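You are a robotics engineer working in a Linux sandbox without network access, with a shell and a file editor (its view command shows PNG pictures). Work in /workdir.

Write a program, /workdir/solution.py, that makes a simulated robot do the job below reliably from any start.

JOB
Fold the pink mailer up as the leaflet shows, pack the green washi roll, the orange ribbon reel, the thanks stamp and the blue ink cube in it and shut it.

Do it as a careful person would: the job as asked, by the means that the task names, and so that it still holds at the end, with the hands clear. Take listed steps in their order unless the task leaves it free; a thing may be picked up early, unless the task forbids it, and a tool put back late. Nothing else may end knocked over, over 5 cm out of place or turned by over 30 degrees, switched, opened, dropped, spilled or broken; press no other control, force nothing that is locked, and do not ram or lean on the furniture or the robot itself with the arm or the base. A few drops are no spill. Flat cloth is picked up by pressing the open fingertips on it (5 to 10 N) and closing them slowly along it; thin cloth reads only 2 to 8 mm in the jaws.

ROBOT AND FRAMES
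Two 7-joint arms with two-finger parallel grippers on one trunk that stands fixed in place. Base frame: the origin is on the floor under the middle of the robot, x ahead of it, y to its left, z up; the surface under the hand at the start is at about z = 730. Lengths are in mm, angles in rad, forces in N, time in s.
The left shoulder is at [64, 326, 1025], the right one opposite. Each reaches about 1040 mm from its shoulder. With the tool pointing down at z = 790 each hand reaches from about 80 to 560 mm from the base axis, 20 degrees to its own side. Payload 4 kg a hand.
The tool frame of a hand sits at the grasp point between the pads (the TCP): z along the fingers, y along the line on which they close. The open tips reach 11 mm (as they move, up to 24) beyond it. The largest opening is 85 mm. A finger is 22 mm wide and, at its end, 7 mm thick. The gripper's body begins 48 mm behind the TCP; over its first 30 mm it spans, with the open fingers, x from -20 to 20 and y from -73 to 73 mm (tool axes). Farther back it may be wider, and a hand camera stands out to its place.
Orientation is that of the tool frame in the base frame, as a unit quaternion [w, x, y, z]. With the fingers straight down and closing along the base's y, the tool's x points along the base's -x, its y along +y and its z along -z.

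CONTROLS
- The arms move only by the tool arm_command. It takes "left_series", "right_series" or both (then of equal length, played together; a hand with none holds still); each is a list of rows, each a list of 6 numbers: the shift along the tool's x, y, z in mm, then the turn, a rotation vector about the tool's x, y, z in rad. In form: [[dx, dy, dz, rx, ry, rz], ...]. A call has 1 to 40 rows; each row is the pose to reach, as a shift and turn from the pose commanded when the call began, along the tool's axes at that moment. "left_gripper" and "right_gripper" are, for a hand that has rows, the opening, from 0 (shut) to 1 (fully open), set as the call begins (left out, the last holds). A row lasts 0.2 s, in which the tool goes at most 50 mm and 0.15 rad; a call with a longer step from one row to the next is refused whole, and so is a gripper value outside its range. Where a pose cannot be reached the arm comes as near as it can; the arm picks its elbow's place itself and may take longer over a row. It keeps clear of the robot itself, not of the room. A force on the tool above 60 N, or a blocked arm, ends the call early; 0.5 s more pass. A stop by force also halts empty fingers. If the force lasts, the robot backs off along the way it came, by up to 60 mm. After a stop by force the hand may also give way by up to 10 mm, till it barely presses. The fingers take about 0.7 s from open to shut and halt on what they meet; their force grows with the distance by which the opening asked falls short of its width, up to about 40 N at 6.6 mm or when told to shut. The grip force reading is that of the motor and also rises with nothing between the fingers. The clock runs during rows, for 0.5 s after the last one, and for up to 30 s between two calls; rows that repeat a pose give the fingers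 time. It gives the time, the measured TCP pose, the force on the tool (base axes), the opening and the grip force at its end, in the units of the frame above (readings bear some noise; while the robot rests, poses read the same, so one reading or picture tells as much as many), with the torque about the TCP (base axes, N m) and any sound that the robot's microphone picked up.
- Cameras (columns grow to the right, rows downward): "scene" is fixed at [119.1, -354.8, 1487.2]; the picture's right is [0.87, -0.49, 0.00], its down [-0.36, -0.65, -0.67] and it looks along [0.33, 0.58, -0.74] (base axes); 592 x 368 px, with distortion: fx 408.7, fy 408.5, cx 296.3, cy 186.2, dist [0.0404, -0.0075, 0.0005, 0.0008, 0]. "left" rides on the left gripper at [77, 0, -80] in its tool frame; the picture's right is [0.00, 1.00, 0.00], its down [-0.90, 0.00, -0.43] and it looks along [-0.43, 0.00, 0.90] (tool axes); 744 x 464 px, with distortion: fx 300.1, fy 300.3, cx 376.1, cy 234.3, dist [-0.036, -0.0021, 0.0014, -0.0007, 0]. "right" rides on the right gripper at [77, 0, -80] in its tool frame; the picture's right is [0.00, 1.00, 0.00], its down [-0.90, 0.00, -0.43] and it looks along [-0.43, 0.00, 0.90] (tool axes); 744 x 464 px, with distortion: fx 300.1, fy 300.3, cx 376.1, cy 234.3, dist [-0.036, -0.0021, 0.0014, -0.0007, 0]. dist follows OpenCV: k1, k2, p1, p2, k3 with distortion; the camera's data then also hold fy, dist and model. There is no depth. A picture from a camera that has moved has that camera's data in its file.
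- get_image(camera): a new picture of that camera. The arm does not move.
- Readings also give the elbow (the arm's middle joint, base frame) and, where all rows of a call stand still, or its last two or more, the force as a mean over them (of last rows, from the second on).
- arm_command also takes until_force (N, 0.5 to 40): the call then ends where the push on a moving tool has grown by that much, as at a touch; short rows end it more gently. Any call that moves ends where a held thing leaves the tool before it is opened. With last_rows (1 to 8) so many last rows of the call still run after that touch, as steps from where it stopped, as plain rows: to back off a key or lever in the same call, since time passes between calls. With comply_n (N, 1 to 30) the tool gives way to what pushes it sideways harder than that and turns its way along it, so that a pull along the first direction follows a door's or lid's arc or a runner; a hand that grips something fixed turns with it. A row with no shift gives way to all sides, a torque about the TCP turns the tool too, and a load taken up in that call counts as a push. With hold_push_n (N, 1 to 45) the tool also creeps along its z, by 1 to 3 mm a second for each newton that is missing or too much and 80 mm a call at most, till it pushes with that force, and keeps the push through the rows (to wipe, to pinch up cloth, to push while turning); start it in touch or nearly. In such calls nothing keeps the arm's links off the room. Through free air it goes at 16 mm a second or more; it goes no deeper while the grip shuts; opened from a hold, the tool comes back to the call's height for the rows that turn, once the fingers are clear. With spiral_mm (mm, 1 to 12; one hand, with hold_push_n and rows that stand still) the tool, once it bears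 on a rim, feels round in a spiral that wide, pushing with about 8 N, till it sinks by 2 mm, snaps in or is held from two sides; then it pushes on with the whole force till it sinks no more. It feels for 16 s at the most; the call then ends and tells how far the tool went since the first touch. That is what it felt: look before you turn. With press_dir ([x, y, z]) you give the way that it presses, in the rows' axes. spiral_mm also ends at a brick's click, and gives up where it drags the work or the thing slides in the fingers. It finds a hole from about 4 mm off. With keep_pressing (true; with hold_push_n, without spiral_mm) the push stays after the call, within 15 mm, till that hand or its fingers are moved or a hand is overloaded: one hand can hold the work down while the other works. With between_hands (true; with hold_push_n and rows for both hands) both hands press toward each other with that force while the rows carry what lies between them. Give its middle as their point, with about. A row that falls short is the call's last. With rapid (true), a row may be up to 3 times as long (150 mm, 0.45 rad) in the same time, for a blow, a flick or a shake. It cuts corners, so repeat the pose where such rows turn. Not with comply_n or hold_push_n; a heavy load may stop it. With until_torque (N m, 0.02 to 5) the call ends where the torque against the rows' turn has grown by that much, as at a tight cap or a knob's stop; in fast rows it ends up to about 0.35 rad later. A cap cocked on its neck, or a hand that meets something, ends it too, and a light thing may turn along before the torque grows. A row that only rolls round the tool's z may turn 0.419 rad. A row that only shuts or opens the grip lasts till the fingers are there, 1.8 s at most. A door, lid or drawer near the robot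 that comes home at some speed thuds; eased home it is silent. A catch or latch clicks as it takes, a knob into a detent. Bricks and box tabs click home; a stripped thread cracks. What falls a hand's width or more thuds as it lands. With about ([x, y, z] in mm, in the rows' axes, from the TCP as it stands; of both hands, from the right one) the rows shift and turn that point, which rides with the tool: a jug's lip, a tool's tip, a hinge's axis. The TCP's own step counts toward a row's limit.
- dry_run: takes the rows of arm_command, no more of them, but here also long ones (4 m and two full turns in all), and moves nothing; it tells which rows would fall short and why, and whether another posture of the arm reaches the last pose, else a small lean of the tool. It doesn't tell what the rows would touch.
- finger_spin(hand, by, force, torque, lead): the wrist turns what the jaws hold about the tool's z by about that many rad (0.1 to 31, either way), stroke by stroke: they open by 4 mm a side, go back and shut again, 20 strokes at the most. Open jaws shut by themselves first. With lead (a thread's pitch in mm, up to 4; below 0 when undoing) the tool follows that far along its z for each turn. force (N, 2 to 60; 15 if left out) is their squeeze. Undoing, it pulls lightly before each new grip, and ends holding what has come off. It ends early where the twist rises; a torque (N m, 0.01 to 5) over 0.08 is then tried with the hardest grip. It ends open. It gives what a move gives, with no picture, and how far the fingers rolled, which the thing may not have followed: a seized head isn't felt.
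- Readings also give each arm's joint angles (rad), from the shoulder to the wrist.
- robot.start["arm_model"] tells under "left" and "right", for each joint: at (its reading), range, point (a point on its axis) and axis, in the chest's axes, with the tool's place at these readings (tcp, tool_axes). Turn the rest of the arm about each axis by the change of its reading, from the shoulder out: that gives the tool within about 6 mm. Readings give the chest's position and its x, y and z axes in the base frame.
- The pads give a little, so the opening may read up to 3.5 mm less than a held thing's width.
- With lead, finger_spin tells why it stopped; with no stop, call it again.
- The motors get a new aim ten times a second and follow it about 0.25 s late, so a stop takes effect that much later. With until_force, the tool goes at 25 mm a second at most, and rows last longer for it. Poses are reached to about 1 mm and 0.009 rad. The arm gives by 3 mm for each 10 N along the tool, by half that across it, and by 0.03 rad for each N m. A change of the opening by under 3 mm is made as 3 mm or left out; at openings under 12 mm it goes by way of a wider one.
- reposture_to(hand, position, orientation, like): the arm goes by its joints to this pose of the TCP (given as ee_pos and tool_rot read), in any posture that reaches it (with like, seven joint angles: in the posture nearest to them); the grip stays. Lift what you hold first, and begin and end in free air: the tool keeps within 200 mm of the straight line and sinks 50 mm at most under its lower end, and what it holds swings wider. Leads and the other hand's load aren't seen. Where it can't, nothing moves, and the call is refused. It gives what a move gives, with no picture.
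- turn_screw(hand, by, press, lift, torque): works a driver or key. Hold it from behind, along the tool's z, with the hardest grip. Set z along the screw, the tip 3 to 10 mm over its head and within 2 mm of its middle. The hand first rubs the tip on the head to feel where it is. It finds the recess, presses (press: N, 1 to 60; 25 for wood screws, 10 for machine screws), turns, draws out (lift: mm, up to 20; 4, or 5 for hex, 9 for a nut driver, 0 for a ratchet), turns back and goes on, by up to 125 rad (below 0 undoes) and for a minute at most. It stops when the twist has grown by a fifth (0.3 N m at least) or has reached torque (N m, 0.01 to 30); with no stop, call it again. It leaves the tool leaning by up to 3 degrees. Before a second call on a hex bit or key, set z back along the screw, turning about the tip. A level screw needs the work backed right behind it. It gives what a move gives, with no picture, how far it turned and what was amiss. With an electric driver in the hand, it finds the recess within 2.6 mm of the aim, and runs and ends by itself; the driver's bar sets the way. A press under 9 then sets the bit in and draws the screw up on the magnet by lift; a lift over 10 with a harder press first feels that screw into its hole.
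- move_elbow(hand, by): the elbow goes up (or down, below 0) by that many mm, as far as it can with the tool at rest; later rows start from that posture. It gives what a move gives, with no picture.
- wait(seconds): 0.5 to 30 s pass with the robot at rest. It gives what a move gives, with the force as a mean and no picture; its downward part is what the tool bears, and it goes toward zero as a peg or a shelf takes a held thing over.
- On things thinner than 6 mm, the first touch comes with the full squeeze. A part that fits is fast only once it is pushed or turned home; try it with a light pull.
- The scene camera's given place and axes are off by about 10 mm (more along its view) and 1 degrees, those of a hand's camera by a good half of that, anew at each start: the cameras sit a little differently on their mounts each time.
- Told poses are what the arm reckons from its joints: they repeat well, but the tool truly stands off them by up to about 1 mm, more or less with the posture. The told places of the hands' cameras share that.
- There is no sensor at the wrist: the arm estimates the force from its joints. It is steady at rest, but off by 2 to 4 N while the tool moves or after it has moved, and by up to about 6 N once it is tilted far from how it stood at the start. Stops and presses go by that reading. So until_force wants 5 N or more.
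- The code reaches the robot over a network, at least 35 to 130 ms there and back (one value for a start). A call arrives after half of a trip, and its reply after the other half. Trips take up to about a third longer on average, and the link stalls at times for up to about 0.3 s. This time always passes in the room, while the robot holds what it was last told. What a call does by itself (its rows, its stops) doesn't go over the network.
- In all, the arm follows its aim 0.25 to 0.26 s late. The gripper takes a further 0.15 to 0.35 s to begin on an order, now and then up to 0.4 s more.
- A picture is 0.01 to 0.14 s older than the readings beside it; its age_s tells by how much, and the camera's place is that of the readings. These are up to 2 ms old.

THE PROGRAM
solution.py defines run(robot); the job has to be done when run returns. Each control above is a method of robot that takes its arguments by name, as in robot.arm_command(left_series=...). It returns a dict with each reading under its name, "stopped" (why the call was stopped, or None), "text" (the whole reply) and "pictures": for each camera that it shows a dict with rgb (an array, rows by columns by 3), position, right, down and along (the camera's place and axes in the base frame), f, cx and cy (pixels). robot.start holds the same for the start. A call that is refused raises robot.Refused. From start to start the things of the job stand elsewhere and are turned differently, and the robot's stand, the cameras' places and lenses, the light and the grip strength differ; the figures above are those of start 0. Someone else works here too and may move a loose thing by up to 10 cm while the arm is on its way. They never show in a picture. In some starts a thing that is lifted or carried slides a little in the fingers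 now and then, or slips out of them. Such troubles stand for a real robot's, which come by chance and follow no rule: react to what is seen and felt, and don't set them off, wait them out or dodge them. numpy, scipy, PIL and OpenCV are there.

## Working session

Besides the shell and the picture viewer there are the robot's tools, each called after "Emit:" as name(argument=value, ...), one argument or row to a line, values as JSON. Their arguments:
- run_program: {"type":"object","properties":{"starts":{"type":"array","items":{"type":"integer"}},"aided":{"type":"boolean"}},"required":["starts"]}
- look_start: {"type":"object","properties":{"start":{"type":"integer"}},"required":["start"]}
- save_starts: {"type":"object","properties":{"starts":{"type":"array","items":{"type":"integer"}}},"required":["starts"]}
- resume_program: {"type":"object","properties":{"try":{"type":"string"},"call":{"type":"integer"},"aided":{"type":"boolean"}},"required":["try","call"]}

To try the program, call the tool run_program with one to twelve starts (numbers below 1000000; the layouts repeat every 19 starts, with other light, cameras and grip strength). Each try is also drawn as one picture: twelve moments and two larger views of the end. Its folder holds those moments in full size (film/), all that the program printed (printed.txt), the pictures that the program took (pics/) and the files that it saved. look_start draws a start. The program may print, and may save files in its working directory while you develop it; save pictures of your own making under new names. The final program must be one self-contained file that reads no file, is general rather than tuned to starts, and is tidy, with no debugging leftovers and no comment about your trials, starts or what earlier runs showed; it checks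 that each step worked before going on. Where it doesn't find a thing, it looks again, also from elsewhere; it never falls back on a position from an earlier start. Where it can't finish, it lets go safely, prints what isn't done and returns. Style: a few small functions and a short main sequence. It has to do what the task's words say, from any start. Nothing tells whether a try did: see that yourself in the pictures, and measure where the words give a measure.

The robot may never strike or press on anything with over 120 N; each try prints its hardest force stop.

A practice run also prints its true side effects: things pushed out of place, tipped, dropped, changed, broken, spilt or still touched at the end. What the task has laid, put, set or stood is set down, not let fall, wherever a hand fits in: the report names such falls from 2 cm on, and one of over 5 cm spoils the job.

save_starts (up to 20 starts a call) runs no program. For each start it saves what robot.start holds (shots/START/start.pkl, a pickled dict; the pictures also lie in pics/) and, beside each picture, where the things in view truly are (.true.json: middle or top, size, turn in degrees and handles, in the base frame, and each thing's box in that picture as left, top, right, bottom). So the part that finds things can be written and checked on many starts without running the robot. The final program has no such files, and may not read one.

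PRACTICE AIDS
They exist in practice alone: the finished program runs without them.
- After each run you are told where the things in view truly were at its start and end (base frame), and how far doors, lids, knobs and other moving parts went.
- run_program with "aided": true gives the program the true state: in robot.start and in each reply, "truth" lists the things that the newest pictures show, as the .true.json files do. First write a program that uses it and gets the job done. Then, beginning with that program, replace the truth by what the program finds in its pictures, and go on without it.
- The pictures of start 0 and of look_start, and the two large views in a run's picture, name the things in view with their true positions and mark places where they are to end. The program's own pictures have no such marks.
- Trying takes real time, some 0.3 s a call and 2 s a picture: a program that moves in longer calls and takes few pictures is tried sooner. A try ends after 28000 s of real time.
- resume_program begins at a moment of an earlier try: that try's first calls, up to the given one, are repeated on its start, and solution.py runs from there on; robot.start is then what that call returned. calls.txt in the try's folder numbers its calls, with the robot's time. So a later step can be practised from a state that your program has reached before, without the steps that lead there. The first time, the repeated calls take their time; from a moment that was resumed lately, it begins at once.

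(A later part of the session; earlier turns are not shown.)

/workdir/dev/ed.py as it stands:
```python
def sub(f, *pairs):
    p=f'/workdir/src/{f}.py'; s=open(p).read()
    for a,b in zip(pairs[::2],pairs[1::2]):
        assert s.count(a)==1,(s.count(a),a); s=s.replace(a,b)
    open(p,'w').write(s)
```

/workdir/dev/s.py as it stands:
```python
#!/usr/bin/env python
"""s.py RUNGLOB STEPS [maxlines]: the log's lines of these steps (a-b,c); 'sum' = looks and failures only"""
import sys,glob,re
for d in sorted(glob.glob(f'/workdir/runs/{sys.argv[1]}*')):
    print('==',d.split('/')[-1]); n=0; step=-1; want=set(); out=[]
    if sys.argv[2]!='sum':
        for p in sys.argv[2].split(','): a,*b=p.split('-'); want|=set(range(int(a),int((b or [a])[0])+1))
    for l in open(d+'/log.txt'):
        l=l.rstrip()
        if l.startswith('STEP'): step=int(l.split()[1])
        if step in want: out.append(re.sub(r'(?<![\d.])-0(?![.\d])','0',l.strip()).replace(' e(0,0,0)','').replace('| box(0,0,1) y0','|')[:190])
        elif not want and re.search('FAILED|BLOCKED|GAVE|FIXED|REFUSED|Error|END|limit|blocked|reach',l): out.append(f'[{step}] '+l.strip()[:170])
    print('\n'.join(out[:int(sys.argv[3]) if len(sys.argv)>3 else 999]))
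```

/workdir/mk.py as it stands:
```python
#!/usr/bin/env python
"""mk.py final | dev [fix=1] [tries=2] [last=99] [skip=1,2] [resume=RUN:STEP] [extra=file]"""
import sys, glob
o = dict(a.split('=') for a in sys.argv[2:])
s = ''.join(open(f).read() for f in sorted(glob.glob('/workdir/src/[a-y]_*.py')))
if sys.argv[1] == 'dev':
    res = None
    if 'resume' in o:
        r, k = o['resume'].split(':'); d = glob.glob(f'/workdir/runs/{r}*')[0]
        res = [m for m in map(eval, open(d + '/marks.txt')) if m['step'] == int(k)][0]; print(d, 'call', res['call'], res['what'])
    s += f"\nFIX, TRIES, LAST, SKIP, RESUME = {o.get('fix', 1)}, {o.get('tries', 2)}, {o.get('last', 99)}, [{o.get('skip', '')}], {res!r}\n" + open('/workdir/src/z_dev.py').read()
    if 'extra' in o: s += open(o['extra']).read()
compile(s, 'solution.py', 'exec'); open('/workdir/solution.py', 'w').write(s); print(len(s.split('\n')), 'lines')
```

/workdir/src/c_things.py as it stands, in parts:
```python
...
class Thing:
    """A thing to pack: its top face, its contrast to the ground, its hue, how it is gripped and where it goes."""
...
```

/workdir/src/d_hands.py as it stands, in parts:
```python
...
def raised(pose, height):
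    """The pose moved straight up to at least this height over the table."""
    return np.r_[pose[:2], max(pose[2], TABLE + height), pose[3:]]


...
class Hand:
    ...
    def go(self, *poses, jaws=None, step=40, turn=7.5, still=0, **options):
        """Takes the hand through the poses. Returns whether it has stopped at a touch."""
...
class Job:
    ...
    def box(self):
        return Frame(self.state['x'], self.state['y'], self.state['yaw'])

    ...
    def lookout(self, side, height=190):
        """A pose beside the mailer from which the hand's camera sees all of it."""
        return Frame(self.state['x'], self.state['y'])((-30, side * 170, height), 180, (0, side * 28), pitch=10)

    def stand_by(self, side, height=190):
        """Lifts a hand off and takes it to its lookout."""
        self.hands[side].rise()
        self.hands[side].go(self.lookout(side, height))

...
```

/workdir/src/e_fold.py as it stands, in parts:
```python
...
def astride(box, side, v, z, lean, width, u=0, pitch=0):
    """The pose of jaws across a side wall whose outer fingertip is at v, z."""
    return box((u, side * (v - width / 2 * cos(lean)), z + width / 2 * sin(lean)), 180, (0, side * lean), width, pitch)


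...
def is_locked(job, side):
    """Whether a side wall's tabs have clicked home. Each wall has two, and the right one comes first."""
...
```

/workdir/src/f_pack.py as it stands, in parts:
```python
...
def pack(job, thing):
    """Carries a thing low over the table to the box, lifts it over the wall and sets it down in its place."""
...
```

```bash
cd /workdir; rm -rf tmp/src067; cp -r src tmp/src067; for s in 406 408 403; do python dev/s.py 067_start$s 13-22 | grep -E "==|Ri=|Rt=|click|STEP 1[34]" | cut -c1-150 | head -32; done
```

```text
== 067_start406
STEP 13 lock the right wall try 1 t=246 real=565
127 t251 r(0,-120,41;182) e(0,1,-1) F(-1,2,0) H(-2,2,26) w85 | box(-1,-1,1) y0 Ri=59
135 t272 r(20,-98,66;177) e(0,0,-1) F(1,-1,0) w44 | box(-2,-1,2) y0 RFe=83 RBe=82 Ro=75 Ri=84
140 t283 r(24,-79,29;182) e(1,-1,3) F(-1,-6,9) w45 | box(-2,0,1) y0 RFe=90 RBe=90 Ro=90 Rt=11 Ri=129
141 t285 r(23,-85,27;182) e(0,-1,1) F(-2,-2,4) w30 | box(-2,0,1) y0 Rt=13 Ri=139
142 t286 r(22,-88,27;182) e(0,1,0) F(-1,0,4) w22 | box(-2,0,1) y0 Rt=28 Ri=133
143 t288 r(22,-92,27;182) e(0,1,0) F(0,3,3) w15 | box(-2,0,1) y0 Rt=44 Ri=127
144 t290 r(22,-95,26;182) e(0,0,-1) F(-1,0,-1) w9 | box(-2,0,2) y0 Rt=57 Ri=122
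145 t292 r(22,-94,24;182) e(0,1,0) F(0,1,0) w10 | box(-1,0,2) y0 Rt=53 Ri=124
146 t293 r(22,-95,22;182) e(0,0,11) F(-4,-8,18) w10 | box(-1,0,1) y0 Rt=58 Ri=121
148 t295 r(23,-95,19;182) e(1,5,14) F(-3,-1,20) w9 | box(-1,0,1) y0 Rt=60 Ri=119
149 t296 r(23,-95,18;182) e(1,6,16) F(-4,-5,26) w10 | box(-1,0,1) y0 Rt=62 Ri=118
150 t297 r(23,-95,17;182) e(1,8,18) F(-3,-1,28) w10 | box(-1,0,1) y0 Rt=68 Ri=112
151 t298 r(23,-96,17;182) e(1,9,21) F(-5,-2,30) w11 | box(-1,0,1) y0 Rt=77 Ri=103
152 t298 r(23,-96,16;182) e(1,10,23) F(-4,-1,33) w11 | box(-1,0,1) y0 Rt=80 Ri=101  !! heard: click, click
STEP 14 lock the left wall try 1 t=315 real=694
174 t342 l(24,79,27;180) e(0,1,1) F(1,3,7) w45 | box(-1,-2,1) y0 LFe=90 LBe=90 Lo=90 Lt=11 Li=131 Rt=78 Ri=102
184 t357 l(22,95,16;180) e(0,0,11) F(-2,-4,25) w10 | box(-1,1,1) y0 Lt=80 Li=100  !! heard: click, click
196 t373 r(-29,-96,36;180) F(-1,2,1) w30 | box(-2,-1,1) y0 Rt=76
265 t484 r(-28,-96,36;180) e(0,-1,0) F(0,2,1) w10 | box(-1,0,1) y0 Ri=104
282 t514 r(-28,-96,36;180) F(-1,1,1) w30 | box(-1,-1,1) y0 Rt=74
== 067_start408
STEP 13 lock the right wall try 1 t=263 real=598
135 t290 r(21,-99,66;178) e(0,-1,-1) F(3,-3,-2) w44 | box(0,-1,2) y0 RFe=83 RBe=82 Ro=74 Ri=84
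140 t301 r(25,-81,30;183) e(1,-3,4) F(1,-10,7) w45 | box(0,-1,1) y0 RFe=90 RBe=90 Ro=90 Rt=9 Ri=130
141 t303 r(23,-86,28;183) e(1,-2,2) F(1,-8,4) w32 | box(0,-1,1) y0 Ri=140
142 t304 r(24,-89,28;183) e(1,0,2) F(2,-4,3) w25 | box(0,-1,1) y0 Rt=20 Ri=137
143 t305 r(23,-92,28;183) e(1,1,2) F(3,-2,2) w18 | box(0,-1,1) y0 Rt=34 Ri=132
144 t306 r(23,-96,27;182) e(1,-1,0) F(4,-5,1) w10 | box(0,-1,1) y0 Rt=53 Ri=124
145 t308 r(23,-97,23;182) e(1,-2,-1) F(1,-4,-1) w12 | box(0,-2,2) y0 Rt=50
146 t310 r(23,-97,18;182) e(1,-2,7) F(-1,-10,13) w11 | box(0,-2,1) y0 Rt=56 Ri=122
147 t311 r(23,-97,18;182) e(1,0,10) F(-1,-8,16) w10 | box(0,-2,1) y0 Rt=58
148 t312 r(23,-98,17;182) e(1,2,12) F(-1,-7,19) w10 | box(0,-2,1) y0 Rt=61 Ri=118
149 t313 r(23,-98,16;183) e(1,3,14) F(-3,-8,23) w10 | box(0,-2,1) y0 Rt=66 Ri=114
151 t315 r(23,-99,16;183) e(1,7,20) F(-2,-7,30) w10 | box(0,-2,1) y0 Rt=68 Ri=112
153 t316 r(23,-99,16;183) e(1,10,26) F(-2,-6,36) w11 | box(0,-2,1) y0 Rt=69
154 t317 r(23,-99,16;183) e(1,12,29) F(-4,-6,41) w11 | box(1,-2,1) y0 Ri=110
155 t318 r(23,-99,14;183) e(1,13,30) F(-2,-2,42) w12 | box(1,-2,1) y0 Rt=82 Ri=99  !! heard: click, click
156 t320 r(22,-98,15;182) e(0,-3,-4) F(1,-3,0) w10 | box(1,-2,1) y0 Rt=83 Ri=97  !! stopped in row 5 (right hand): the held thing left the tool; cmd=m
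STEP 14 lock the left wall try 1 t=335 real=734
165 t341 r(-29,-95,36;184) e(-1,0,0) F(1,-3,-2) w10 | box(-1,1,2) y1 Rt=81 Ri=99
185 t375 l(23,95,16;181) e(1,-1,8) F(0,-3,20) w10 | box(-2,0,2) y0 Lt=80 Li=100  !! heard: click, click
198 t394 r(-30,-99,36;180) e(0,0,-1) F(0,-3,-1) w30 | box(-1,-2,1) y0 Rt=79
267 t528 r(-27,-94,36;180) e(1,1,0) F(0,-2,0) w10 | box(0,2,1) y0 Ri=102 stamp(31,-32,12;-178,t0) reel(32,30,12;0,t0) cube(-26,-21,12;0,t0) roll(-28,5
284 t558 r(-28,-97,36;180) e(1,1,0) F(0,-2,0) w30 | box(0,0,2) y0 Rt=77 stamp(29,-34,13;-178,t0)
== 067_start403
STEP 13 lock the right wall try 1 t=247 real=540
128 t255 r(1,-97,61;182) e(1,0,-1) F(-1,-2,-2) H(0,-1,25) w85 | F=59 B=56 Ro=46 Ri=62
135 t274 r(21,-98,66;177) e(0,-1,-1) F(-1,-4,-1) w45 | box(0,0,2) y0 RFe=81 RBe=80 Ro=72 Ri=86
140 t284 r(25,-79,30;181) e(1,-1,4) F(0,-4,6) w46 | Ro=90 Rt=9 Ri=130
141 t286 r(23,-85,27;182) e(1,-1,0) F(2,-3,3) w33 | RBe=90 Rt=11 Ri=140
142 t287 r(22,-88,27;182) e(0,1,0) F(-1,3,1) w26 | box(-1,-1,1) y0 Rt=19 Ri=137
143 t288 r(22,-91,27;182) e(0,2,0) F(1,4,1) w22 | box(0,-2,1) y0 LFe=88 LBe=85 Rt=29 Ri=134
144 t290 r(22,-94,27;182) e(0,1,0) F(2,4,1) w17 | box(0,-2,1) y0 Rt=39 Ri=130
145 t292 r(22,-96,25;181) e(0,-1,1) F(-1,0,4) w13 | box(0,-2,1) y0 Rt=48 Ri=126
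146 t293 r(24,-96,19;181) e(2,-1,8) F(-2,-3,12) w12 | box(0,-2,1) y0 Rt=53 Ri=123
147 t294 r(23,-97,18;181) e(1,0,10) F(-2,-3,16) w11 | box(0,-2,1) y0 Rt=56
148 t294 r(23,-98,17;181) e(1,1,12) F(-2,-2,18) w10 | box(0,-2,1) y0 Rt=59 Ri=120
149 t295 r(23,-98,16;181) e(1,1,14) F(-4,-4,23) w10 | box(0,-2,1) y0 Rt=65 Ri=114
151 t297 r(23,-99,16;182) e(1,5,20) F(-4,-3,31) w11 | box(0,-2,1) y0 Rt=68 Ri=112
153 t299 r(23,-99,16;182) e(1,9,26) F(-4,0,38) w11 | box(0,-2,1) y0 Rt=69 Ri=111
155 t301 r(23,-99,14;182) e(1,12,30) F(-3,2,44) w13 | box(0,-2,1) y0 Rt=84 Ri=96  !! heard: click, click
156 t303 r(23,-99,14;181) e(1,-4,-5) F(1,-1,1) w10 | box(0,-2,1) y0 Rt=87 Ri=94  !! stopped in row 5 (right hand): the held thing left the tool; cmd=m
159 t307 r(22,-95,20;182) e(0,1,0) F(2,0,-1) w22 | box(-1,0,1) y-1 Rt=85
STEP 14 lock the left wall try 1 t=318 real=672
166 t325 r(-28,-94,37;182) e(0,1,1) F(1,1,1) w10 | box(-1,2,1) y0 Ri=96
186 t356 l(23,97,15;181) e(1,1,10) F(-3,-3,26) w10 | box(0,1,1) y0 Lt=82 Li=98  !! heard: click, click
200 t379 r(-29,-95,37;180) e(1,1,0) F(1,1,0) w30 | Rt=82
269 t497 r(-28,-95,36;180) F(-1,0,0) w10 | box(-1,1,2) y0 Ri=98 stamp(31,-36,12;1,t0) reel(27,24,12;-116,t0) cube(-29,-28,12;-90,t0) roll(-27,44,12;82
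287 t526 r(-28,-95,36;180) F(1,1,-2) w30 | box(-1,0,2) y0 Rt=80 roll(-27,43,12;82,t0)
```

```bash
cd /workdir && python dev/s.py 067 sum
```

```text
== 067_start402
[21] END t=618 real=1320
== 067_start403
[21] END t=624 real=1379
== 067_start406
[21] END t=608 real=1368
== 067_start407
[21] END t=606 real=1311
== 067_start408
[21] END t=651 real=1443
== 067_start409
[16] FAILED pack the things
[21] END t=659 real=1364
== 067_start411
[16] FAILED pack the things
[21] END t=615 real=1308
== 067_start413
[21] END t=595 real=1293
== 067_start417
[16] FAILED pack the things
[21] END t=627 real=1387
== 067_start436
[1] 24 t49 r(-129,-30,3;60) e(-25,-0,-52) F(-0,-1,-0) | box(4,-0,1) y1  !! stopped in row 2 (left hand): the force on the tool passed its limit at 60 N (the readings are from
[1] BLOCKED stopped in row 2 (left hand): the force on the tool passed its limit at 60 N (the readings are from after the stop); the commanded pose is now the measured one
[11] FAILED bend the right wall
[21] END t=664 real=1410
```

```bash
cd /workdir && python dev/s.py 067_start436 1 40; python dev/s.py 067_start436 11 40
```

```text
== 067_start436
STEP 1 lift the front wall try 1 t=34 real=54
15 t37 l(8,-10,130;-1) F(-1,-1,1) | box(-1,0,1) y0
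16 t38 l(9,-10,10;-1) e(1,0,0) F(1,-1,2) | box(-1,0,1) y0
17 t40 l(8,-10,7;-1) e(0,0,-3) F(-4,-1,27) | box(-1,0,1) y0
18 t42 l(8,-10,6;-1) e(7,0,9) F(5,-2,42) | box(-1,0,1) y0
LOOK 20 n=[91, 70] at(418.7,205.3,-30.9)  err(0.7,0.3,0.1)
21 t43 r(-142,-31,110;59) e(0,-1,0) F(-1,-1,1) H(4,-2,42) | box(0,-1,1) y0
22 t46 r(-132,-30,3;59) e(-7,0,4) F(-8,-1,7) H(5,-2,42) | box(0,-1,1) y0
23 t48 r(-131,-30,3;60) e(-6,0,4) F(-20,2,4) H(5,-2,41) | box(0,-1,1) y0
24 t49 r(-129,-30,3;60) e(-25,0,-52) F(0,-1,0) | box(4,0,1) y1  !! stopped in row 2 (left hand): the force on the tool passed its limit at 60 N (the readings are from after the stop); cmd=me
BLOCKED stopped in row 2 (left hand): the force on the tool passed its limit at 60 N (the readings are from after the stop); the commanded pose is now the measured one
25 t50 l(16,14,49;-1) e(0,-1,-2) F(0,0,1) | box(4,0,1) y1
26 t51 r(-122,-43,50;60) e(-2,0,0) F(0,1,-1) | box(4,0,1) y1
27 t52 r(-122,-43,111;60) e(1,1,1) F(-1,2,0) | box(4,0,1) y1
28 t56 r(62,-162,210;178) e(1,-1,0) F(-1,0,0) | box(4,0,1) y1
29 t57 l(16,14,111;-1) e(-1,0,1) F(1,0,0) | box(4,0,1) y1
30 t62 l(-114,130,210;182) e(-1,0,0) F(-1,0,1) | box(4,0,1) y1
31 t63 r(63,-162,210;177) e(1,0,0) F(-2,0,1) | box(4,0,1) y1
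32 t64 r(63,-162,210;177) e(1,0,0) F(-2,0,1) | box(4,0,1) y1
LOOK 34 n=[256, 216] at(422.0,203.8,-29.7)  err(-0.0,0.8,0.3)
STEP 1 lift the front wall try 2 t=64 real=108
35 t70 l(7,-10,130;0) e(-1,0,0) F(0,0,2) | box(0,-1,1) y0
36 t72 l(7,-10,10;0) e(-1,0,0) F(0,0,2) | box(0,-1,1) y0
37 t74 l(8,-10,7;0) e(0,0,-3) F(-7,0,30) | box(0,-1,1) y0
38 t76 l(8,-10,6;0) e(7,0,10) F(7,-2,41) | box(0,-1,1) y0
LOOK 40 n=[89, 172] at(421.9,202.7,-29.7)  err(-0.1,-0.3,0.3)
41 t80 r(-141,-30,111;60) e(1,0,1) F(1,0,-1) H(7,-1,41) |
42 t83 r(-132,-29,3;61) e(-7,1,4) F(-10,-1,7) H(7,-1,41) |
43 t85 r(-131,-29,3;61) e(-6,1,4) F(-21,1,4) H(7,-1,41) |
44 t89 r(-87,-31,62;60) e(18,-1,7) F(-9,-4,16) H(9,-1,40) | box(0,0,1) y1 F=71
45 t91 r(-149,-29,82;60) e(4,-1,-4) F(0,0,0) H(9,-2,40) | box(0,0,1) y1 F=33
LOOK 47 n=[75, 44] at(422.9,202.9,-29.2) F=34 err(0.9,-0.1,-0.2)
== 067_start436
STEP 11 bend the right wall try 1 t=239 real=495
123 t242 r(2,-18,96;182) e(-4,-5,-14) F(-1,-1,0) | box(-1,-2,1) y0
124 t243 r(-36,-168,190;177) e(1,0,0) F(0,2,0) | box(-1,-2,1) y0
125 t245 l(4,14,130;182) e(-1,0,0) F(-1,1,2) | box(-1,-2,1) y0
126 t246 l(5,14,9;182) e(0,0,-1) F(-1,1,1) | box(-1,-2,1) y0
127 t248 l(4,14,5;182) e(-1,0,-5) F(-3,-1,24) | box(-1,-2,1) y0
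LOOK 129 n=[73, 176] at(414.3,307.3,2.4)  err(0.3,0.3,0.4) Li-9
130 t251 r(1,-244,110;182) e(1,1,0) F(1,1,0) H(-3,-2,24) |
131 t253 r(1,-235,0;182) e(1,-7,4) F(-2,-12,11) H(-3,-1,24) |
132 t255 r(1,-235,0;182) e(1,-7,4) F(-2,-12,11) H(-2,-1,24) |
133 t259 r(0,-183,37;183) e(0,35,-9) F(0,1,0) H(-2,1,25) | box(0,2,1) y0
134 t262 r(-37,-168,189;177) e(0,0,-1) F(1,0,0) H(-2,1,24) | box(0,2,1) y0
LOOK 136 n=[73, 176] at(414.5,309.4,2.5) Ri=-1 err(0.5,0.4,0.5) Li-9
FAILED bend the right wall
STEP 11 bend the right wall try 2 t=262 real=540
137 t265 r(0,-245,110;182) F(0,0,-1) H(-3,1,25) |
138 t267 r(2,-235,0;182) e(2,-7,4) F(-3,-12,13) H(-2,1,24) |
139 t269 r(2,-235,0;182) e(2,-7,4) F(-4,-13,13) H(-2,1,24) |
140 t273 r(2,-214,47;182) e(2,4,1) F(0,-8,5) H(-2,2,24) | box(0,1,1) y0 Rt=13 Ri=36
141 t276 r(2,-164,57;182) e(2,14,-8) F(2,-1,5) H(-2,2,24) | box(0,1,1) y0 Rt=6 Ri=95
142 t279 r(1,-129,26;182) e(1,10,-31) F(2,-1,1) H(-2,2,25) | box(0,1,1) y0 RFe=74 RBe=74 Rt=8 Ri=145
143 t282 r(-38,-169,189;178) e(0,0,-1) F(-1,1,0) H(-2,1,25) | box(0,1,1) y0 RFe=70 RBe=68
LOOK 145 n=[57, 176] at(414.7,309.8,2.5) Ri=74 err(0.7,-0.2,0.5) Li-9
```

```bash
cd /workdir && for s in 409 411 417; do python dev/s.py 067_start$s 16 | grep -E "==|FIND|FAILED|STEP|!!|stamp|reel|cube|roll" | cut -c1-170; done
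```

```text
== 067_start409
STEP 16 pack the things try 1 t=386 real=805
FIND 202 thanks stamp [ 420.2 -290.1   10.9] err -1,1,0
FIND 204 thanks stamp [ 422.5 -288.7   11. ] err 1,2,0
205 t403 r(-40,-488,22;191) e(1,1,13) F(-2,1,5) w58 | box(0,-1,1) y0 stamp(-79,-456,13;19,t0)  !! stopped in row 33 (right hand): the force on the tool changed by as much
FIND 208 orange ribbon reel [ 412.1 -190.8    2. ] err 0,0,0
FIND 210 orange ribbon reel [ 412.8 -191.2    1.5] err 1,0,0
211 t414 r(-50,-391,17;180) e(0,1,10) F(-2,2,4) w74 | box(0,-1,1) y0 stamp(-77,-458,13;23,t0)  !! stopped in row 22 (right hand): the force on the tool changed by as much
FIND 214 blue ink cube [ 326.3 -197.1   -1.4] err -1,1,0
FIND 216 blue ink cube [ 326.3 -198.    -1.7] err -1,0,-1
FIND 218 blue ink cube [ 326.2 -197.8   -1.9] err -1,0,-1
220 t432 r(-35,-166,46;180) e(0,-1,0) F(0,0,3) w40 | box(0,-1,1) y0 cube(-34,-166,50;0,t0)
221 t433 r(-31,-25,87;180) e(-1,-1,-1) F(-2,-1,1) w40 | box(0,-1,1) y0 cube(-30,-25,91;0,t0)
222 t436 r(-30,-24,33;180) e(-1,0,0) F(-2,0,1) w40 | box(0,-1,1) y0 cube(-29,-24,37;0,t0)
223 t438 r(-30,-23,8;180) e(-1,1,8) F(-2,2,2) w40 | box(0,-1,1) y0 cube(-29,-23,12;0,t0)  !! stopped in row 9 (right hand): the force on the tool changed by as much as wa
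FIND 227 blue ink cube [435.6 177.1  90.3] err -1,0,0
FIND 230 green washi roll [ 334.4 -297.5    1.7] err -1,0,0
FIND 232 green washi roll [ 335.4 -297.8    1.6] err 0,0,0
FIND 234 green washi roll None
235 t456 r(-126,-517,9;180) e(1,-1,-1) F(-3,1,2) w11 | box(0,-1,1) y0 roll(-126,-500,13;-178,t1)
236 t459 r(-34,-167,46;180) e(1,-2,0) F(-4,1,2) w11 | box(0,-1,1) y0 roll(-34,-149,50;-178,t1)
237 t462 r(-30,30,89;180) e(0,-1,1) F(-2,0,2) w11 | box(0,-1,1) y0 roll(-29,48,92;-179,t0)
238 t464 r(-27,31,36;180) e(0,-1,1) F(-2,0,0) w11 | box(0,-1,1) y0 roll(-27,49,39;-179,t1)
239 t466 r(-27,31,9;180) e(0,-1,7) F(-3,0,4) w11 | box(0,-1,1) y0 roll(-27,49,12;-179,t0)  !! stopped in row 9 (right hand): the force on the tool changed by as much as w
FIND 243 green washi roll [439.1 248.8  -2.3] err 0,0,0
FAILED pack the things
STEP 16 pack the things try 2 t=472 real=957
FIND 246 thanks stamp [ 386.6 -258.1   22.7] err 0,1,0
FIND 248 thanks stamp [ 388.4 -256.5   22.7] err 1,2,0
FIND 250 thanks stamp None
252 t494 r(-35,-165,46;179) F(-1,1,2) w34 | box(0,-1,1) y0 stamp(-35,-165,50;179,t0)
253 t496 r(-31,-34,87;180) e(-1,0,-1) F(-2,2,1) w34 | box(0,-1,1) y0 stamp(-30,-34,91;180,t0)
254 t497 r(31,-33,34;180) e(0,1,0) F(-2,2,2) w34 | box(0,-1,1) y0 stamp(32,-34,38;180,t0)
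255 t499 r(32,-34,8;180) e(0,0,8) F(-3,2,4) w34 | box(0,-1,1) y0 stamp(32,-35,13;180,t0)  !! stopped in row 9 (right hand): the force on the tool changed by as much as wa
FIND 259 thanks stamp [497.4 166.   -1.2] err -1,1,-1
FIND 262 orange ribbon reel [ 411.7 -191.     0.8] err 0,0,0
FIND 264 orange ribbon reel [ 412.7 -190.9    1.4] err 1,0,0
FIND 266 orange ribbon reel [ 413.7 -191.     1.1] err 2,0,0
268 t523 r(-36,-165,46;180) e(-1,0,0) F(-1,2,2) w50 | box(0,-1,1) y0 reel(-36,-165,53;-15,t0)
269 t525 r(-30,24,88;180) F(-2,1,0) w50 | box(0,-1,1) y0 reel(-30,24,94;-15,t1)
270 t526 r(32,23,32;180) e(0,-1,0) F(-2,0,2) w50 | box(0,-1,1) y0 reel(32,23,38;-15,t0)
271 t529 r(33,24,6;180) e(1,0,7) F(0,1,2) w50 | reel(33,24,12;-15,t0)  !! stopped in row 9 (right hand): the force on the tool changed by as much as was asked; the comman
273 t532 r(4,23,91;180) F(-1,1,2) w58 | stamp(32,-37,12;-178,t0)
FIND 275 orange ribbon reel [498.  223.7   3.3] err -1,0,0
== 067_start411
STEP 16 pack the things try 1 t=369 real=788
FIND 203 thanks stamp [ 324.7 -224.3   95. ] err -1,2,0
FIND 205 thanks stamp [ 325.4 -224.    95.1] err -1,2,0
206 t382 r(-138,-425,22;95) e(0,0,13) F(0,-1,2) w58 | box(1,0,1) y0 stamp(-95,-436,13;-89,t0)  !! stopped in row 22 (right hand): the force on the tool changed by as much
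FIND 209 orange ribbon reel [ 424.2 -226.1    0.6] err -2,1,0
FIND 211 orange ribbon reel [ 425.7 -226.4    2.5] err 0,1,0
FIND 213 orange ribbon reel [ 426.  -226.1    1.5] err 0,1,0
215 t399 r(-34,-165,46;180) e(1,0,0) F(0,0,-2) w50 | box(1,0,1) y0 reel(-35,-165,53;-111,t0)
216 t401 r(-29,23,88;180) e(1,-1,0) F(1,2,-1) w50 | box(1,0,1) y0 reel(-29,24,95;-111,t0)
217 t402 r(34,25,32;180) e(2,1,1) F(1,0,-2) w50 | box(1,0,1) y0 reel(34,24,39;-111,t0)
218 t405 r(33,24,5;180) e(1,0,7) F(-1,-2,-1) w50 | box(1,0,1) y0 reel(33,23,12;-111,t0)  !! stopped in row 9 (right hand): the force on the tool changed by as much as was
FIND 222 orange ribbon reel [495.3 223.7   5.5] err -2,1,0
FIND 225 blue ink cube [ 425.8 -140.6   83.5] err -1,0,1
FIND 227 blue ink cube [ 425.3 -140.1   83.7] err -2,1,1
FIND 229 blue ink cube [ 425.4 -139.7   83.9] err -2,1,1
231 t424 r(-35,-165,46;180) F(2,-1,-2) w40 | box(1,0,1) y0 cube(-34,-165,48;-90,t1)
232 t426 r(-30,-24,87;180) e(0,0,-1) F(-1,2,0) w40 | box(1,0,1) y0 cube(-29,-24,90;-90,t1)
233 t428 r(-28,-25,33;180) e(1,-1,0) F(2,0,0) w40 | box(1,0,1) y0 cube(-27,-25,35;-90,t1)
234 t430 r(-28,-24,11;180) e(1,0,11) F(1,0,-1) w40 | box(1,0,1) y0 cube(-27,-24,12;-90,t1)  !! stopped in row 9 (right hand): the force on the tool changed by as much as 
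FIND 238 blue ink cube [435.  176.7  90.4] err -2,1,0
FIND 241 green washi roll [ 325.9 -139.4    1. ] err -1,1,0
FIND 243 green washi roll [ 326.4 -139.    -0.2] err -1,1,0
FIND 245 green washi roll None
247 t451 r(-35,-165,46;180) F(1,0,0) w11 | box(1,0,1) y0 roll(-35,-147,49;89,t0)
248 t453 r(-31,32,87;180) e(-1,0,-1) F(0,1,0) w11 | box(1,0,1) y0 roll(-30,50,90;89,t0)
249 t454 r(-27,32,34;180) e(0,1,-1) F(1,-1,0) w11 | box(1,0,1) y0 roll(-27,51,38;89,t0)
250 t457 r(-27,32,9;180) e(0,0,7) F(1,0,1) w11 | box(1,0,1) y0 roll(-27,50,12;89,t0)  !! stopped in row 9 (right hand): the force on the tool changed by as much as was as
FIND 254 green washi roll [436.4 250.5   2.1] err -1,0,0
FAILED pack the things
STEP 16 pack the things try 2 t=463 real=952
FIND 257 thanks stamp [ 366.7 -234.2   91.3] err -1,1,0
FIND 259 thanks stamp [ 367.4 -233.6   91.3] err -1,1,0
FIND 261 thanks stamp [ 367.5 -234.7   90.9] err -1,0,0
263 t481 r(-35,-165,45;180) e(0,0,-1) F(0,2,-2) w34 | box(1,0,1) y0 stamp(-35,-165,50;0,t0)
264 t483 r(-30,-34,88;180) F(1,1,-2) w34 | box(1,0,1) y0 stamp(-29,-34,92;0,t0)
265 t484 r(31,-34,34;180) e(-1,0,0) F(2,0,0) w34 | box(1,0,1) y0 stamp(32,-35,38;0,t0)
266 t487 r(31,-34,8;180) e(0,0,7) F(0,-1,-1) w34 | box(1,0,1) y0 stamp(32,-34,13;0,t0)  !! stopped in row 9 (right hand): the force on the tool changed by as much as was 
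FIND 270 thanks stamp [494.6 166.6  -0.8] err -1,2,-1
== 067_start417
STEP 16 pack the things try 1 t=375 real=832
FIND 200 thanks stamp [ 326.6 -181.8   91.3] err 0,1,0
FIND 202 thanks stamp [ 326.7 -183.3   91. ] err 0,0,0
203 t388 r(-137,-384,22;91) e(4,1,13) F(0,1,2) w58 | box(-1,0,1) y1 stamp(-111,-379,13;-90,t0)  !! stopped in row 21 (right hand): the force on the tool changed by as muc
FIND 206 orange ribbon reel [ 425.  -190.7    2.8] err -2,1,0
FIND 208 orange ribbon reel [ 427.2 -190.6    2.2] err 0,1,0
FIND 210 orange ribbon reel [ 427.7 -190.8    2.5] err 1,1,0
212 t404 r(-36,-165,45;180) e(-1,0,-1) F(0,-1,-2) w50 | box(-1,0,1) y1 reel(-37,-165,52;-114,t0)
213 t406 r(-32,24,88;180) e(-2,0,0) F(0,-1,-2) w50 | box(-1,0,1) y1 reel(-33,23,94;-114,t0)
214 t408 r(30,25,32;180) e(-2,1,0) F(0,-1,-2) w50 | box(-1,0,1) y1 reel(29,25,39;-114,t0)
215 t410 r(31,25,5;181) e(-1,1,7) F(0,0,1) w50 | box(-1,0,1) y1 reel(30,25,12;-114,t0)  !! stopped in row 9 (right hand): the force on the tool changed by as much as was 
FIND 219 orange ribbon reel [493.4 227.6   4.3] err -2,1,0
FIND 222 blue ink cube [ 432.2 -104.9   79.4] err -2,1,0
FIND 224 blue ink cube [ 432.8 -104.5   79.8] err -1,2,1
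FIND 226 blue ink cube [ 432.7 -104.4   79.7] err -1,2,1
228 t431 r(-36,-165,44;180) e(-1,0,-2) F(1,0,0) w40 | box(-1,0,1) y1 cube(-35,-166,51;-89,t0)
229 t433 r(-31,-25,87;181) e(-1,-1,-1) F(1,-1,-1) w40 | box(-1,0,1) y1 cube(-30,-25,93;-89,t0)
230 t434 r(-29,-24,32;181) e(0,0,-1) F(0,0,0) w40 | box(-1,0,1) y1 cube(-29,-24,38;-89,t0)
231 t437 r(-29,-23,6;181) e(0,1,6) F(0,1,1) w40 | box(-1,0,1) y1 cube(-28,-24,12;-89,t0)  !! stopped in row 9 (right hand): the force on the tool changed by as much as wa
FIND 235 blue ink cube [434.6 178.4  91.7] err -1,1,1
FIND 238 green washi roll [333.3 -97.1   0.6] err -1,1,0
FIND 240 green washi roll [334.  -96.6   0.5] err 0,1,0
FIND 242 green washi roll None
244 t456 r(-36,-166,45;180) e(-1,-1,-1) F(0,0,-1) w11 | box(-1,0,1) y1 roll(-36,-148,49;87,t0)
245 t458 r(-30,31,88;180) e(0,-1,0) F(0,-1,0) w11 | box(-1,0,1) y1 roll(-30,49,92;87,t0)
246 t459 r(-28,31,35;180) e(-1,0,0) F(1,-1,1) w11 | box(-1,0,1) y1 roll(-28,49,39;87,t0)
247 t462 r(-27,31,8;180) e(0,-1,6) F(0,0,1) w11 | box(-1,0,1) y1 roll(-27,49,12;87,t0)  !! stopped in row 9 (right hand): the force on the tool changed by as much as was 
FIND 251 green washi roll [437.6 250.9   2.4] err 0,0,0
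FAILED pack the things
STEP 16 pack the things try 2 t=468 real=1001
FIND 254 thanks stamp [ 356.2 -176.8   89.8] err -1,1,0
FIND 256 thanks stamp [ 356.1 -178.3   90.2] err -1,0,0
FIND 258 thanks stamp [ 356.  -180.2   90. ] err -1,-2,0
260 t487 r(-35,-165,46;181) F(2,-1,0) w34 | box(-1,0,1) y1 stamp(-36,-165,51;0,t0)
261 t489 r(-30,-33,87;181) e(0,1,-1) F(0,0,1) w34 | box(-1,0,1) y1 stamp(-31,-34,93;0,t0)
262 t491 r(32,-34,33;181) e(0,0,-1) F(2,0,-1) w34 | box(-1,0,1) y1 stamp(31,-33,38;0,t0)
263 t493 r(32,-34,7;181) e(0,0,7) F(1,-1,2) w34 | box(-1,0,1) y1 stamp(31,-33,13;0,t0)  !! stopped in row 9 (right hand): the force on the tool changed by as much as was 
FIND 267 thanks stamp [495.4 170.1   0.6] err -1,1,1
```

```bash
cd /workdir && python - <<'E'
import sys; sys.path.insert(0,'dev')
from ed import sub
sub('e_fold','''    hand.go(*[astride(box, side, 99.5, z, 0, 10, u, pitch) for z, u, pitch in ((30, 8, 25), (85, -5, 10))], job.lookout(side))
    if not is_locked(job, side):
        job.state.update({name + '_outer': 48, name + '_top': 15, name + '_inner': 80})
''','''    hand.go(*[astride(box, side, 99.5, z, 0, 10, u, pitch) for z, u, pitch in ((30, 8, 25), (85, -5, 10))])
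    if is_locked(job, side):
        seat_wall(job, side)
    else:
        job.state.update({name + '_outer': 48, name + '_top': 15, name + '_inner': 80})
    job.stand_by(side)
''',
'''def snap_wall(job, side):''','''def seat_wall(job, side):
    """Presses a locked wall's ridge level, which takes its tabs right down."""
    hand, ridge = job.hands[side], job.box((0, side * 94, 66), 180)
    hand.go(raised(ridge, 85), jaws=0, still=2)
    hand.go(ridge, step=8)
    hand.go(still=10, hold_push_n=36)
    hand.go(raised(ridge, 85))


def snap_wall(job, side):''')
E
./mk.py dev fix=0 tries=3 last=15 resume=067_start406:13
```

```text
/workdir/runs/067_start406 call 125 lock the right wall
1230 lines
```

Emit:
resume_program(
  try="067_start406",
  call=125,
  aided=true,
)

```text
start 406: the program ran to its end; ended at 395 s after 88 calls; force stops 0; side effects: none; picture: runs/068_start406/film.png
truly, at the start (base frame, mm): pink mailer middle [380.0, 278.0, 731.0], turned -79.0 degrees; green washi roll middle [324.0, -184.0, 743.0], turned -159.0 degrees; pink mailer inside top [384.0, 278.0, 733.0], turned -79.0 degrees; orange ribbon reel middle [369.0, -59.0, 743.0], turned 1.0 degrees; thanks stamp middle [405.0, -153.0, 743.0], turned 27.0 degrees; blue ink cube middle [288.0, -90.0, 743.0], turned 15.0 degrees; pink mailer back wall middle [474.0, 296.0, 731.0], turned to -0.0 degrees (shut 90.0, open 0.0); pink mailer right back ear middle [497.0, 174.0, 731.0], turned to 0.0 degrees (shut 90.0, open 0.0); pink mailer right lid wing middle [589.0, 206.0, 731.0], turned to 0.0 degrees (shut 90.0, open 0.0); pink mailer lid middle [566.0, 314.0, 731.0], turned to -0.0 degrees (shut 90.0, open 0.0); pink mailer right outer wall middle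 [405.0, 150.0, 731.0], turned to 0.0 degrees (shut 90.0, open 0.0); pink mailer right wall top middle [412.0, 116.0, 731.0], turned to 0.0 degrees (shut 90.0, open 0.0); bamboo tray middle [346.0, -121.0, 737.0], turned 21.0 degrees; pink mailer right inner wall middle [419.0, 82.0, 731.0], turned to 0.0 degrees (shut 90.0, open 0.0); pink mailer left back ear middle [449.0, 417.0, 731.0], turned to 0.0 degrees (shut 90.0, open 0.0); pink mailer tuck flap middle [655.0, 331.0, 731.0], turned to -0.0 degrees (shut 90.0, open 0.0)
truly, at the end (base frame, mm): pink mailer middle [464.0, 201.0, 731.0], turned -90.0 degrees; green washi roll middle [324.0, -184.0, 743.0], turned -159.0 degrees; pink mailer inside top [468.0, 201.0, 733.0], turned -90.0 degrees; orange ribbon reel middle [369.0, -59.0, 743.0], turned 1.0 degrees; thanks stamp middle [405.0, -153.0, 743.0], turned 27.0 degrees; blue ink cube middle [288.0, -90.0, 743.0], turned 15.0 degrees; pink mailer right lid wing middle [526.0, 90.0, 858.0], turned to 0.5 degrees (shut 90.0, open 0.0); pink mailer left lid wing middle [526.0, 311.0, 858.0], turned to 0.1 degrees (shut 90.0, open 0.0); pink mailer right wall top middle [464.0, 105.0, 794.0], turned to 90.9 degrees (shut 90.0, open 0.0); pink mailer left wall top middle [463.0, 296.0, 794.0], turned to 93.5 degrees (shut 90.0, open 0.0); pink mailer right outer wall middle [464.0, 102.0, 763.0], turned to 89.6 degrees (shut 90.0, open 0.0); pink mailer left outer wall middle [463.0, 299.0, 763.0], turned to 89.6 degrees (shut 90.0, open 0.0); pink mailer right inner wall middle [464.0, 109.0, 763.0], turned to 88.5 degrees (shut 90.0, open 0.0); pink mailer left inner wall middle [463.0, 292.0, 763.0], turned to 85.8 degrees (shut 90.0, open 0.0); pink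 mailer tuck flap middle [522.0, 201.0, 947.0], turned to 1.1 degrees (shut 90.0, open 0.0); pink mailer left back ear middle [499.0, 296.0, 762.0], turned to 89.6 degrees (shut 90.0, open 0.0)
truly, parts that move: pink mailer back wall turns from 90 (shut) to 0 (open) degrees: -0 at the start, -0.1 to 89.1 on the way, 89.1 at the end; pink mailer right back ear turns from 90 (shut) to 0 (open) degrees: 0 at the start, -1 to 136 on the way, 89.6 at the end; pink mailer right lid wing turns from 90 (shut) to 0 (open) degrees: 0 at the start, 0 to 0.6 on the way, 0.5 at the end; pink mailer lid turns from 90 (shut) to 0 (open) degrees: -0 at the start, -0.6 to 15.8 on the way, 3.3 at the end; pink mailer right outer wall turns from 90 (shut) to 0 (open) degrees: 0 at the start, -0.1 to 90.5 on the way, 89.6 at the end; pink mailer right wall top turns from 90 (shut) to 0 (open) degrees: 0 at the start, -0.4 to 94 on the way, 90.9 at the end; pink mailer right inner wall turns from 90 (shut) to 0 (open) degrees: 0 at the start, 0 to 141.8 on the way, 88.5 at the end; pink mailer left back ear turns from 90 (shut) to 0 (open) degrees: 0 at the start, -1 to 136.3 on the way, 89.6 at the end
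END
```

```bash
cd /workdir && python dev/s.py 068_start406 13-14 | cut -c1-150 | grep -A9 -E "click"
```

```text
153 t299 r(22,-96,14;182) e(0,9,21) F(-1,0,3) w11 | box(-2,0,2) y0 Rt=93 Ri=88  !! heard: click, click !! stopped in row 1 (right hand): the held thin
154 t302 r(22,-96,14;182) e(0,9,21) F(-5,-2,31) w11 | box(-2,0,1) y0
155 t303 r(22,-96,14;182) e(0,10,24) F(-7,-4,36) w11 | box(-2,0,1) y0
156 t303 r(22,-96,14;182) e(0,11,27) F(-7,-3,40) w11 | box(-2,0,1) y0
157 t307 r(23,-96,19;181) e(1,-1,0) F(-1,-1,1) w10 | box(-2,-1,2) y0 LFe=85 LBe=84  !! stopped in row 5 (right hand): the held thing left the tool; cm
158 t307 r(23,-96,19;181) e(1,-1,0) F(-1,-1,1) w10 | box(-2,-1,2) y0  !! stopped in row 1 (right hand): the held thing left the tool; cmd=meas
159 t308 r(23,-96,19;182) e(1,-1,0) F(-1,-1,1) w10 | box(-2,0,2) y-1
160 t310 r(22,-95,19;182) F(0,2,-1) w22 | box(-2,0,1) y-1 Rt=90
161 t311 r(-6,-94,85;182) e(-1,0,0) F(-1,1,0) w22 | box(-2,0,1) y-1
162 t312 r(0,-94,85;182) F(0,2,1) | box(-2,0,1) y-1
--
194 t370 l(23,95,16;180) e(1,-1,14) F(-4,-2,31) w10 | Lt=82 Li=99  !! heard: click, click
195 t371 l(24,95,16;180) e(2,-1,17) F(-5,-1,38) w10 | Lt=88 Li=92
196 t373 l(23,95,18;180) e(1,0,-1) F(2,0,1) w10 | box(0,0,3) y0 t1
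197 t374 l(23,95,19;180) e(1,0,0) F(1,0,2) w22 |
198 t377 l(-5,94,85;180) F(1,1,0) w22 | box(0,0,2) y0
199 t378 l(0,94,85;180) F(-1,1,0) | box(0,0,2) y0
200 t380 l(0,94,66;180) F(-2,1,3) | box(0,0,2) y0
201 t382 l(1,93,65;180) e(1,-1,-1) F(-10,0,36) | box(0,0,2) y0 Lt=95 Li=86
202 t383 l(-5,94,81;180) e(-5,0,-4) F(0,1,1) | box(0,-1,2) y0
203 t384 l(-5,93,110;180) F(1,0,0) | box(0,0,2) y0
```

```bash
cd /workdir && cat tmp/x_pack.py; python - <<'E'
import sys; sys.path.insert(0,'dev')
from ed import sub
sub('e_fold','hand.go(still=10, hold_push_n=36)','hand.go(still=10, hold_push_n=32)')
sub('c_things','''THINGS = [Thing('thanks stamp', (25, 17), 180, (-.23, .69, 0), (1, 0, -1), 34, 0, (31, -34)),
          Thing('orange ribbon reel', (22.5, 22.5), 0, (.75, 0, -.75), (0, 1, -1), 50, 0, (31, 24)),
          Thing('blue ink cube', (20, 20), 90, (-.45, -.3, .75), (-1, 0, 1), 40, 0, (-29, -24)),
          Thing('green washi roll', (24, 24), 0, (-.6, 1.2, -.6), (0, 1, -1), 13, 17.5, (-27, 49))]''',
'''THINGS = [Thing('green washi roll', (24, 24), 0, (-.6, 1.2, -.6), (0, 1, -1), 13, 17.5, (-27, 49)),
          Thing('orange ribbon reel', (22.5, 22.5), 0, (.75, 0, -.75), (0, 1, -1), 50, 0, (31, 24)),
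          Thing('thanks stamp', (25, 17), 180, (-.23, .69, 0), (1, 0, -1), 34, 0, (31, -34)),
          Thing('blue ink cube', (20, 20), 90, (-.45, -.3, .75), (-1, 0, 1), 40, 0, (-29, -24))]''')
sub('f_pack','''    """Packs the things. One that cannot be had at once waits until the others have made room."""
    for thing in list(job.unpacked):
        if pack(job, thing):''','''    """Packs the things in their order. One that cannot be had in two tries waits until the others have made room."""
    for thing in list(job.unpacked):
        if any(pack(job, thing) for _ in range(2)):''')
E
ls runs/062_start310; grep -c . runs/062_start310/log.txt; python dev/s.py 062_start310 0-22 | grep STEP
```

```text
def fake(job):
    job.moved_to(Frame(440, 130)); job.stand_by(1); return True
STEPS[1:] = [('fake', fake), *STEPS[16:17]]
calls.txt
film
film.png
log.txt
look_014.pkl
look_018.pkl
look_020.pkl
look_022.pkl
look_024.pkl
look_032.pkl
look_035.pkl
look_037.pkl
look_039.pkl
look_041.pkl
look_049.pkl
look_052.pkl
look_054.pkl
look_056.pkl
look_058.pkl
look_066.pkl
look_069.pkl
look_071.pkl
look_073.pkl
look_075.pkl
look_083.pkl
marks.txt
pics
printed.txt
solution.py
85
STEP 0 find the blank try 1 t=0 real=0
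STEP 1 fake try 1 t=33 real=53
STEP 2 pack the blue ink cube try 1 t=42 real=63
STEP 3 pack the thanks stamp try 1 t=74 real=117
STEP 4 pack the green washi roll try 1 t=105 real=166
STEP 5 pack the orange ribbon reel try 1 t=133 real=219
```

```bash
cd /workdir && ./mk.py dev fix=0 tries=4 extra=tmp/x_pack.py
```

```text
1234 lines
```

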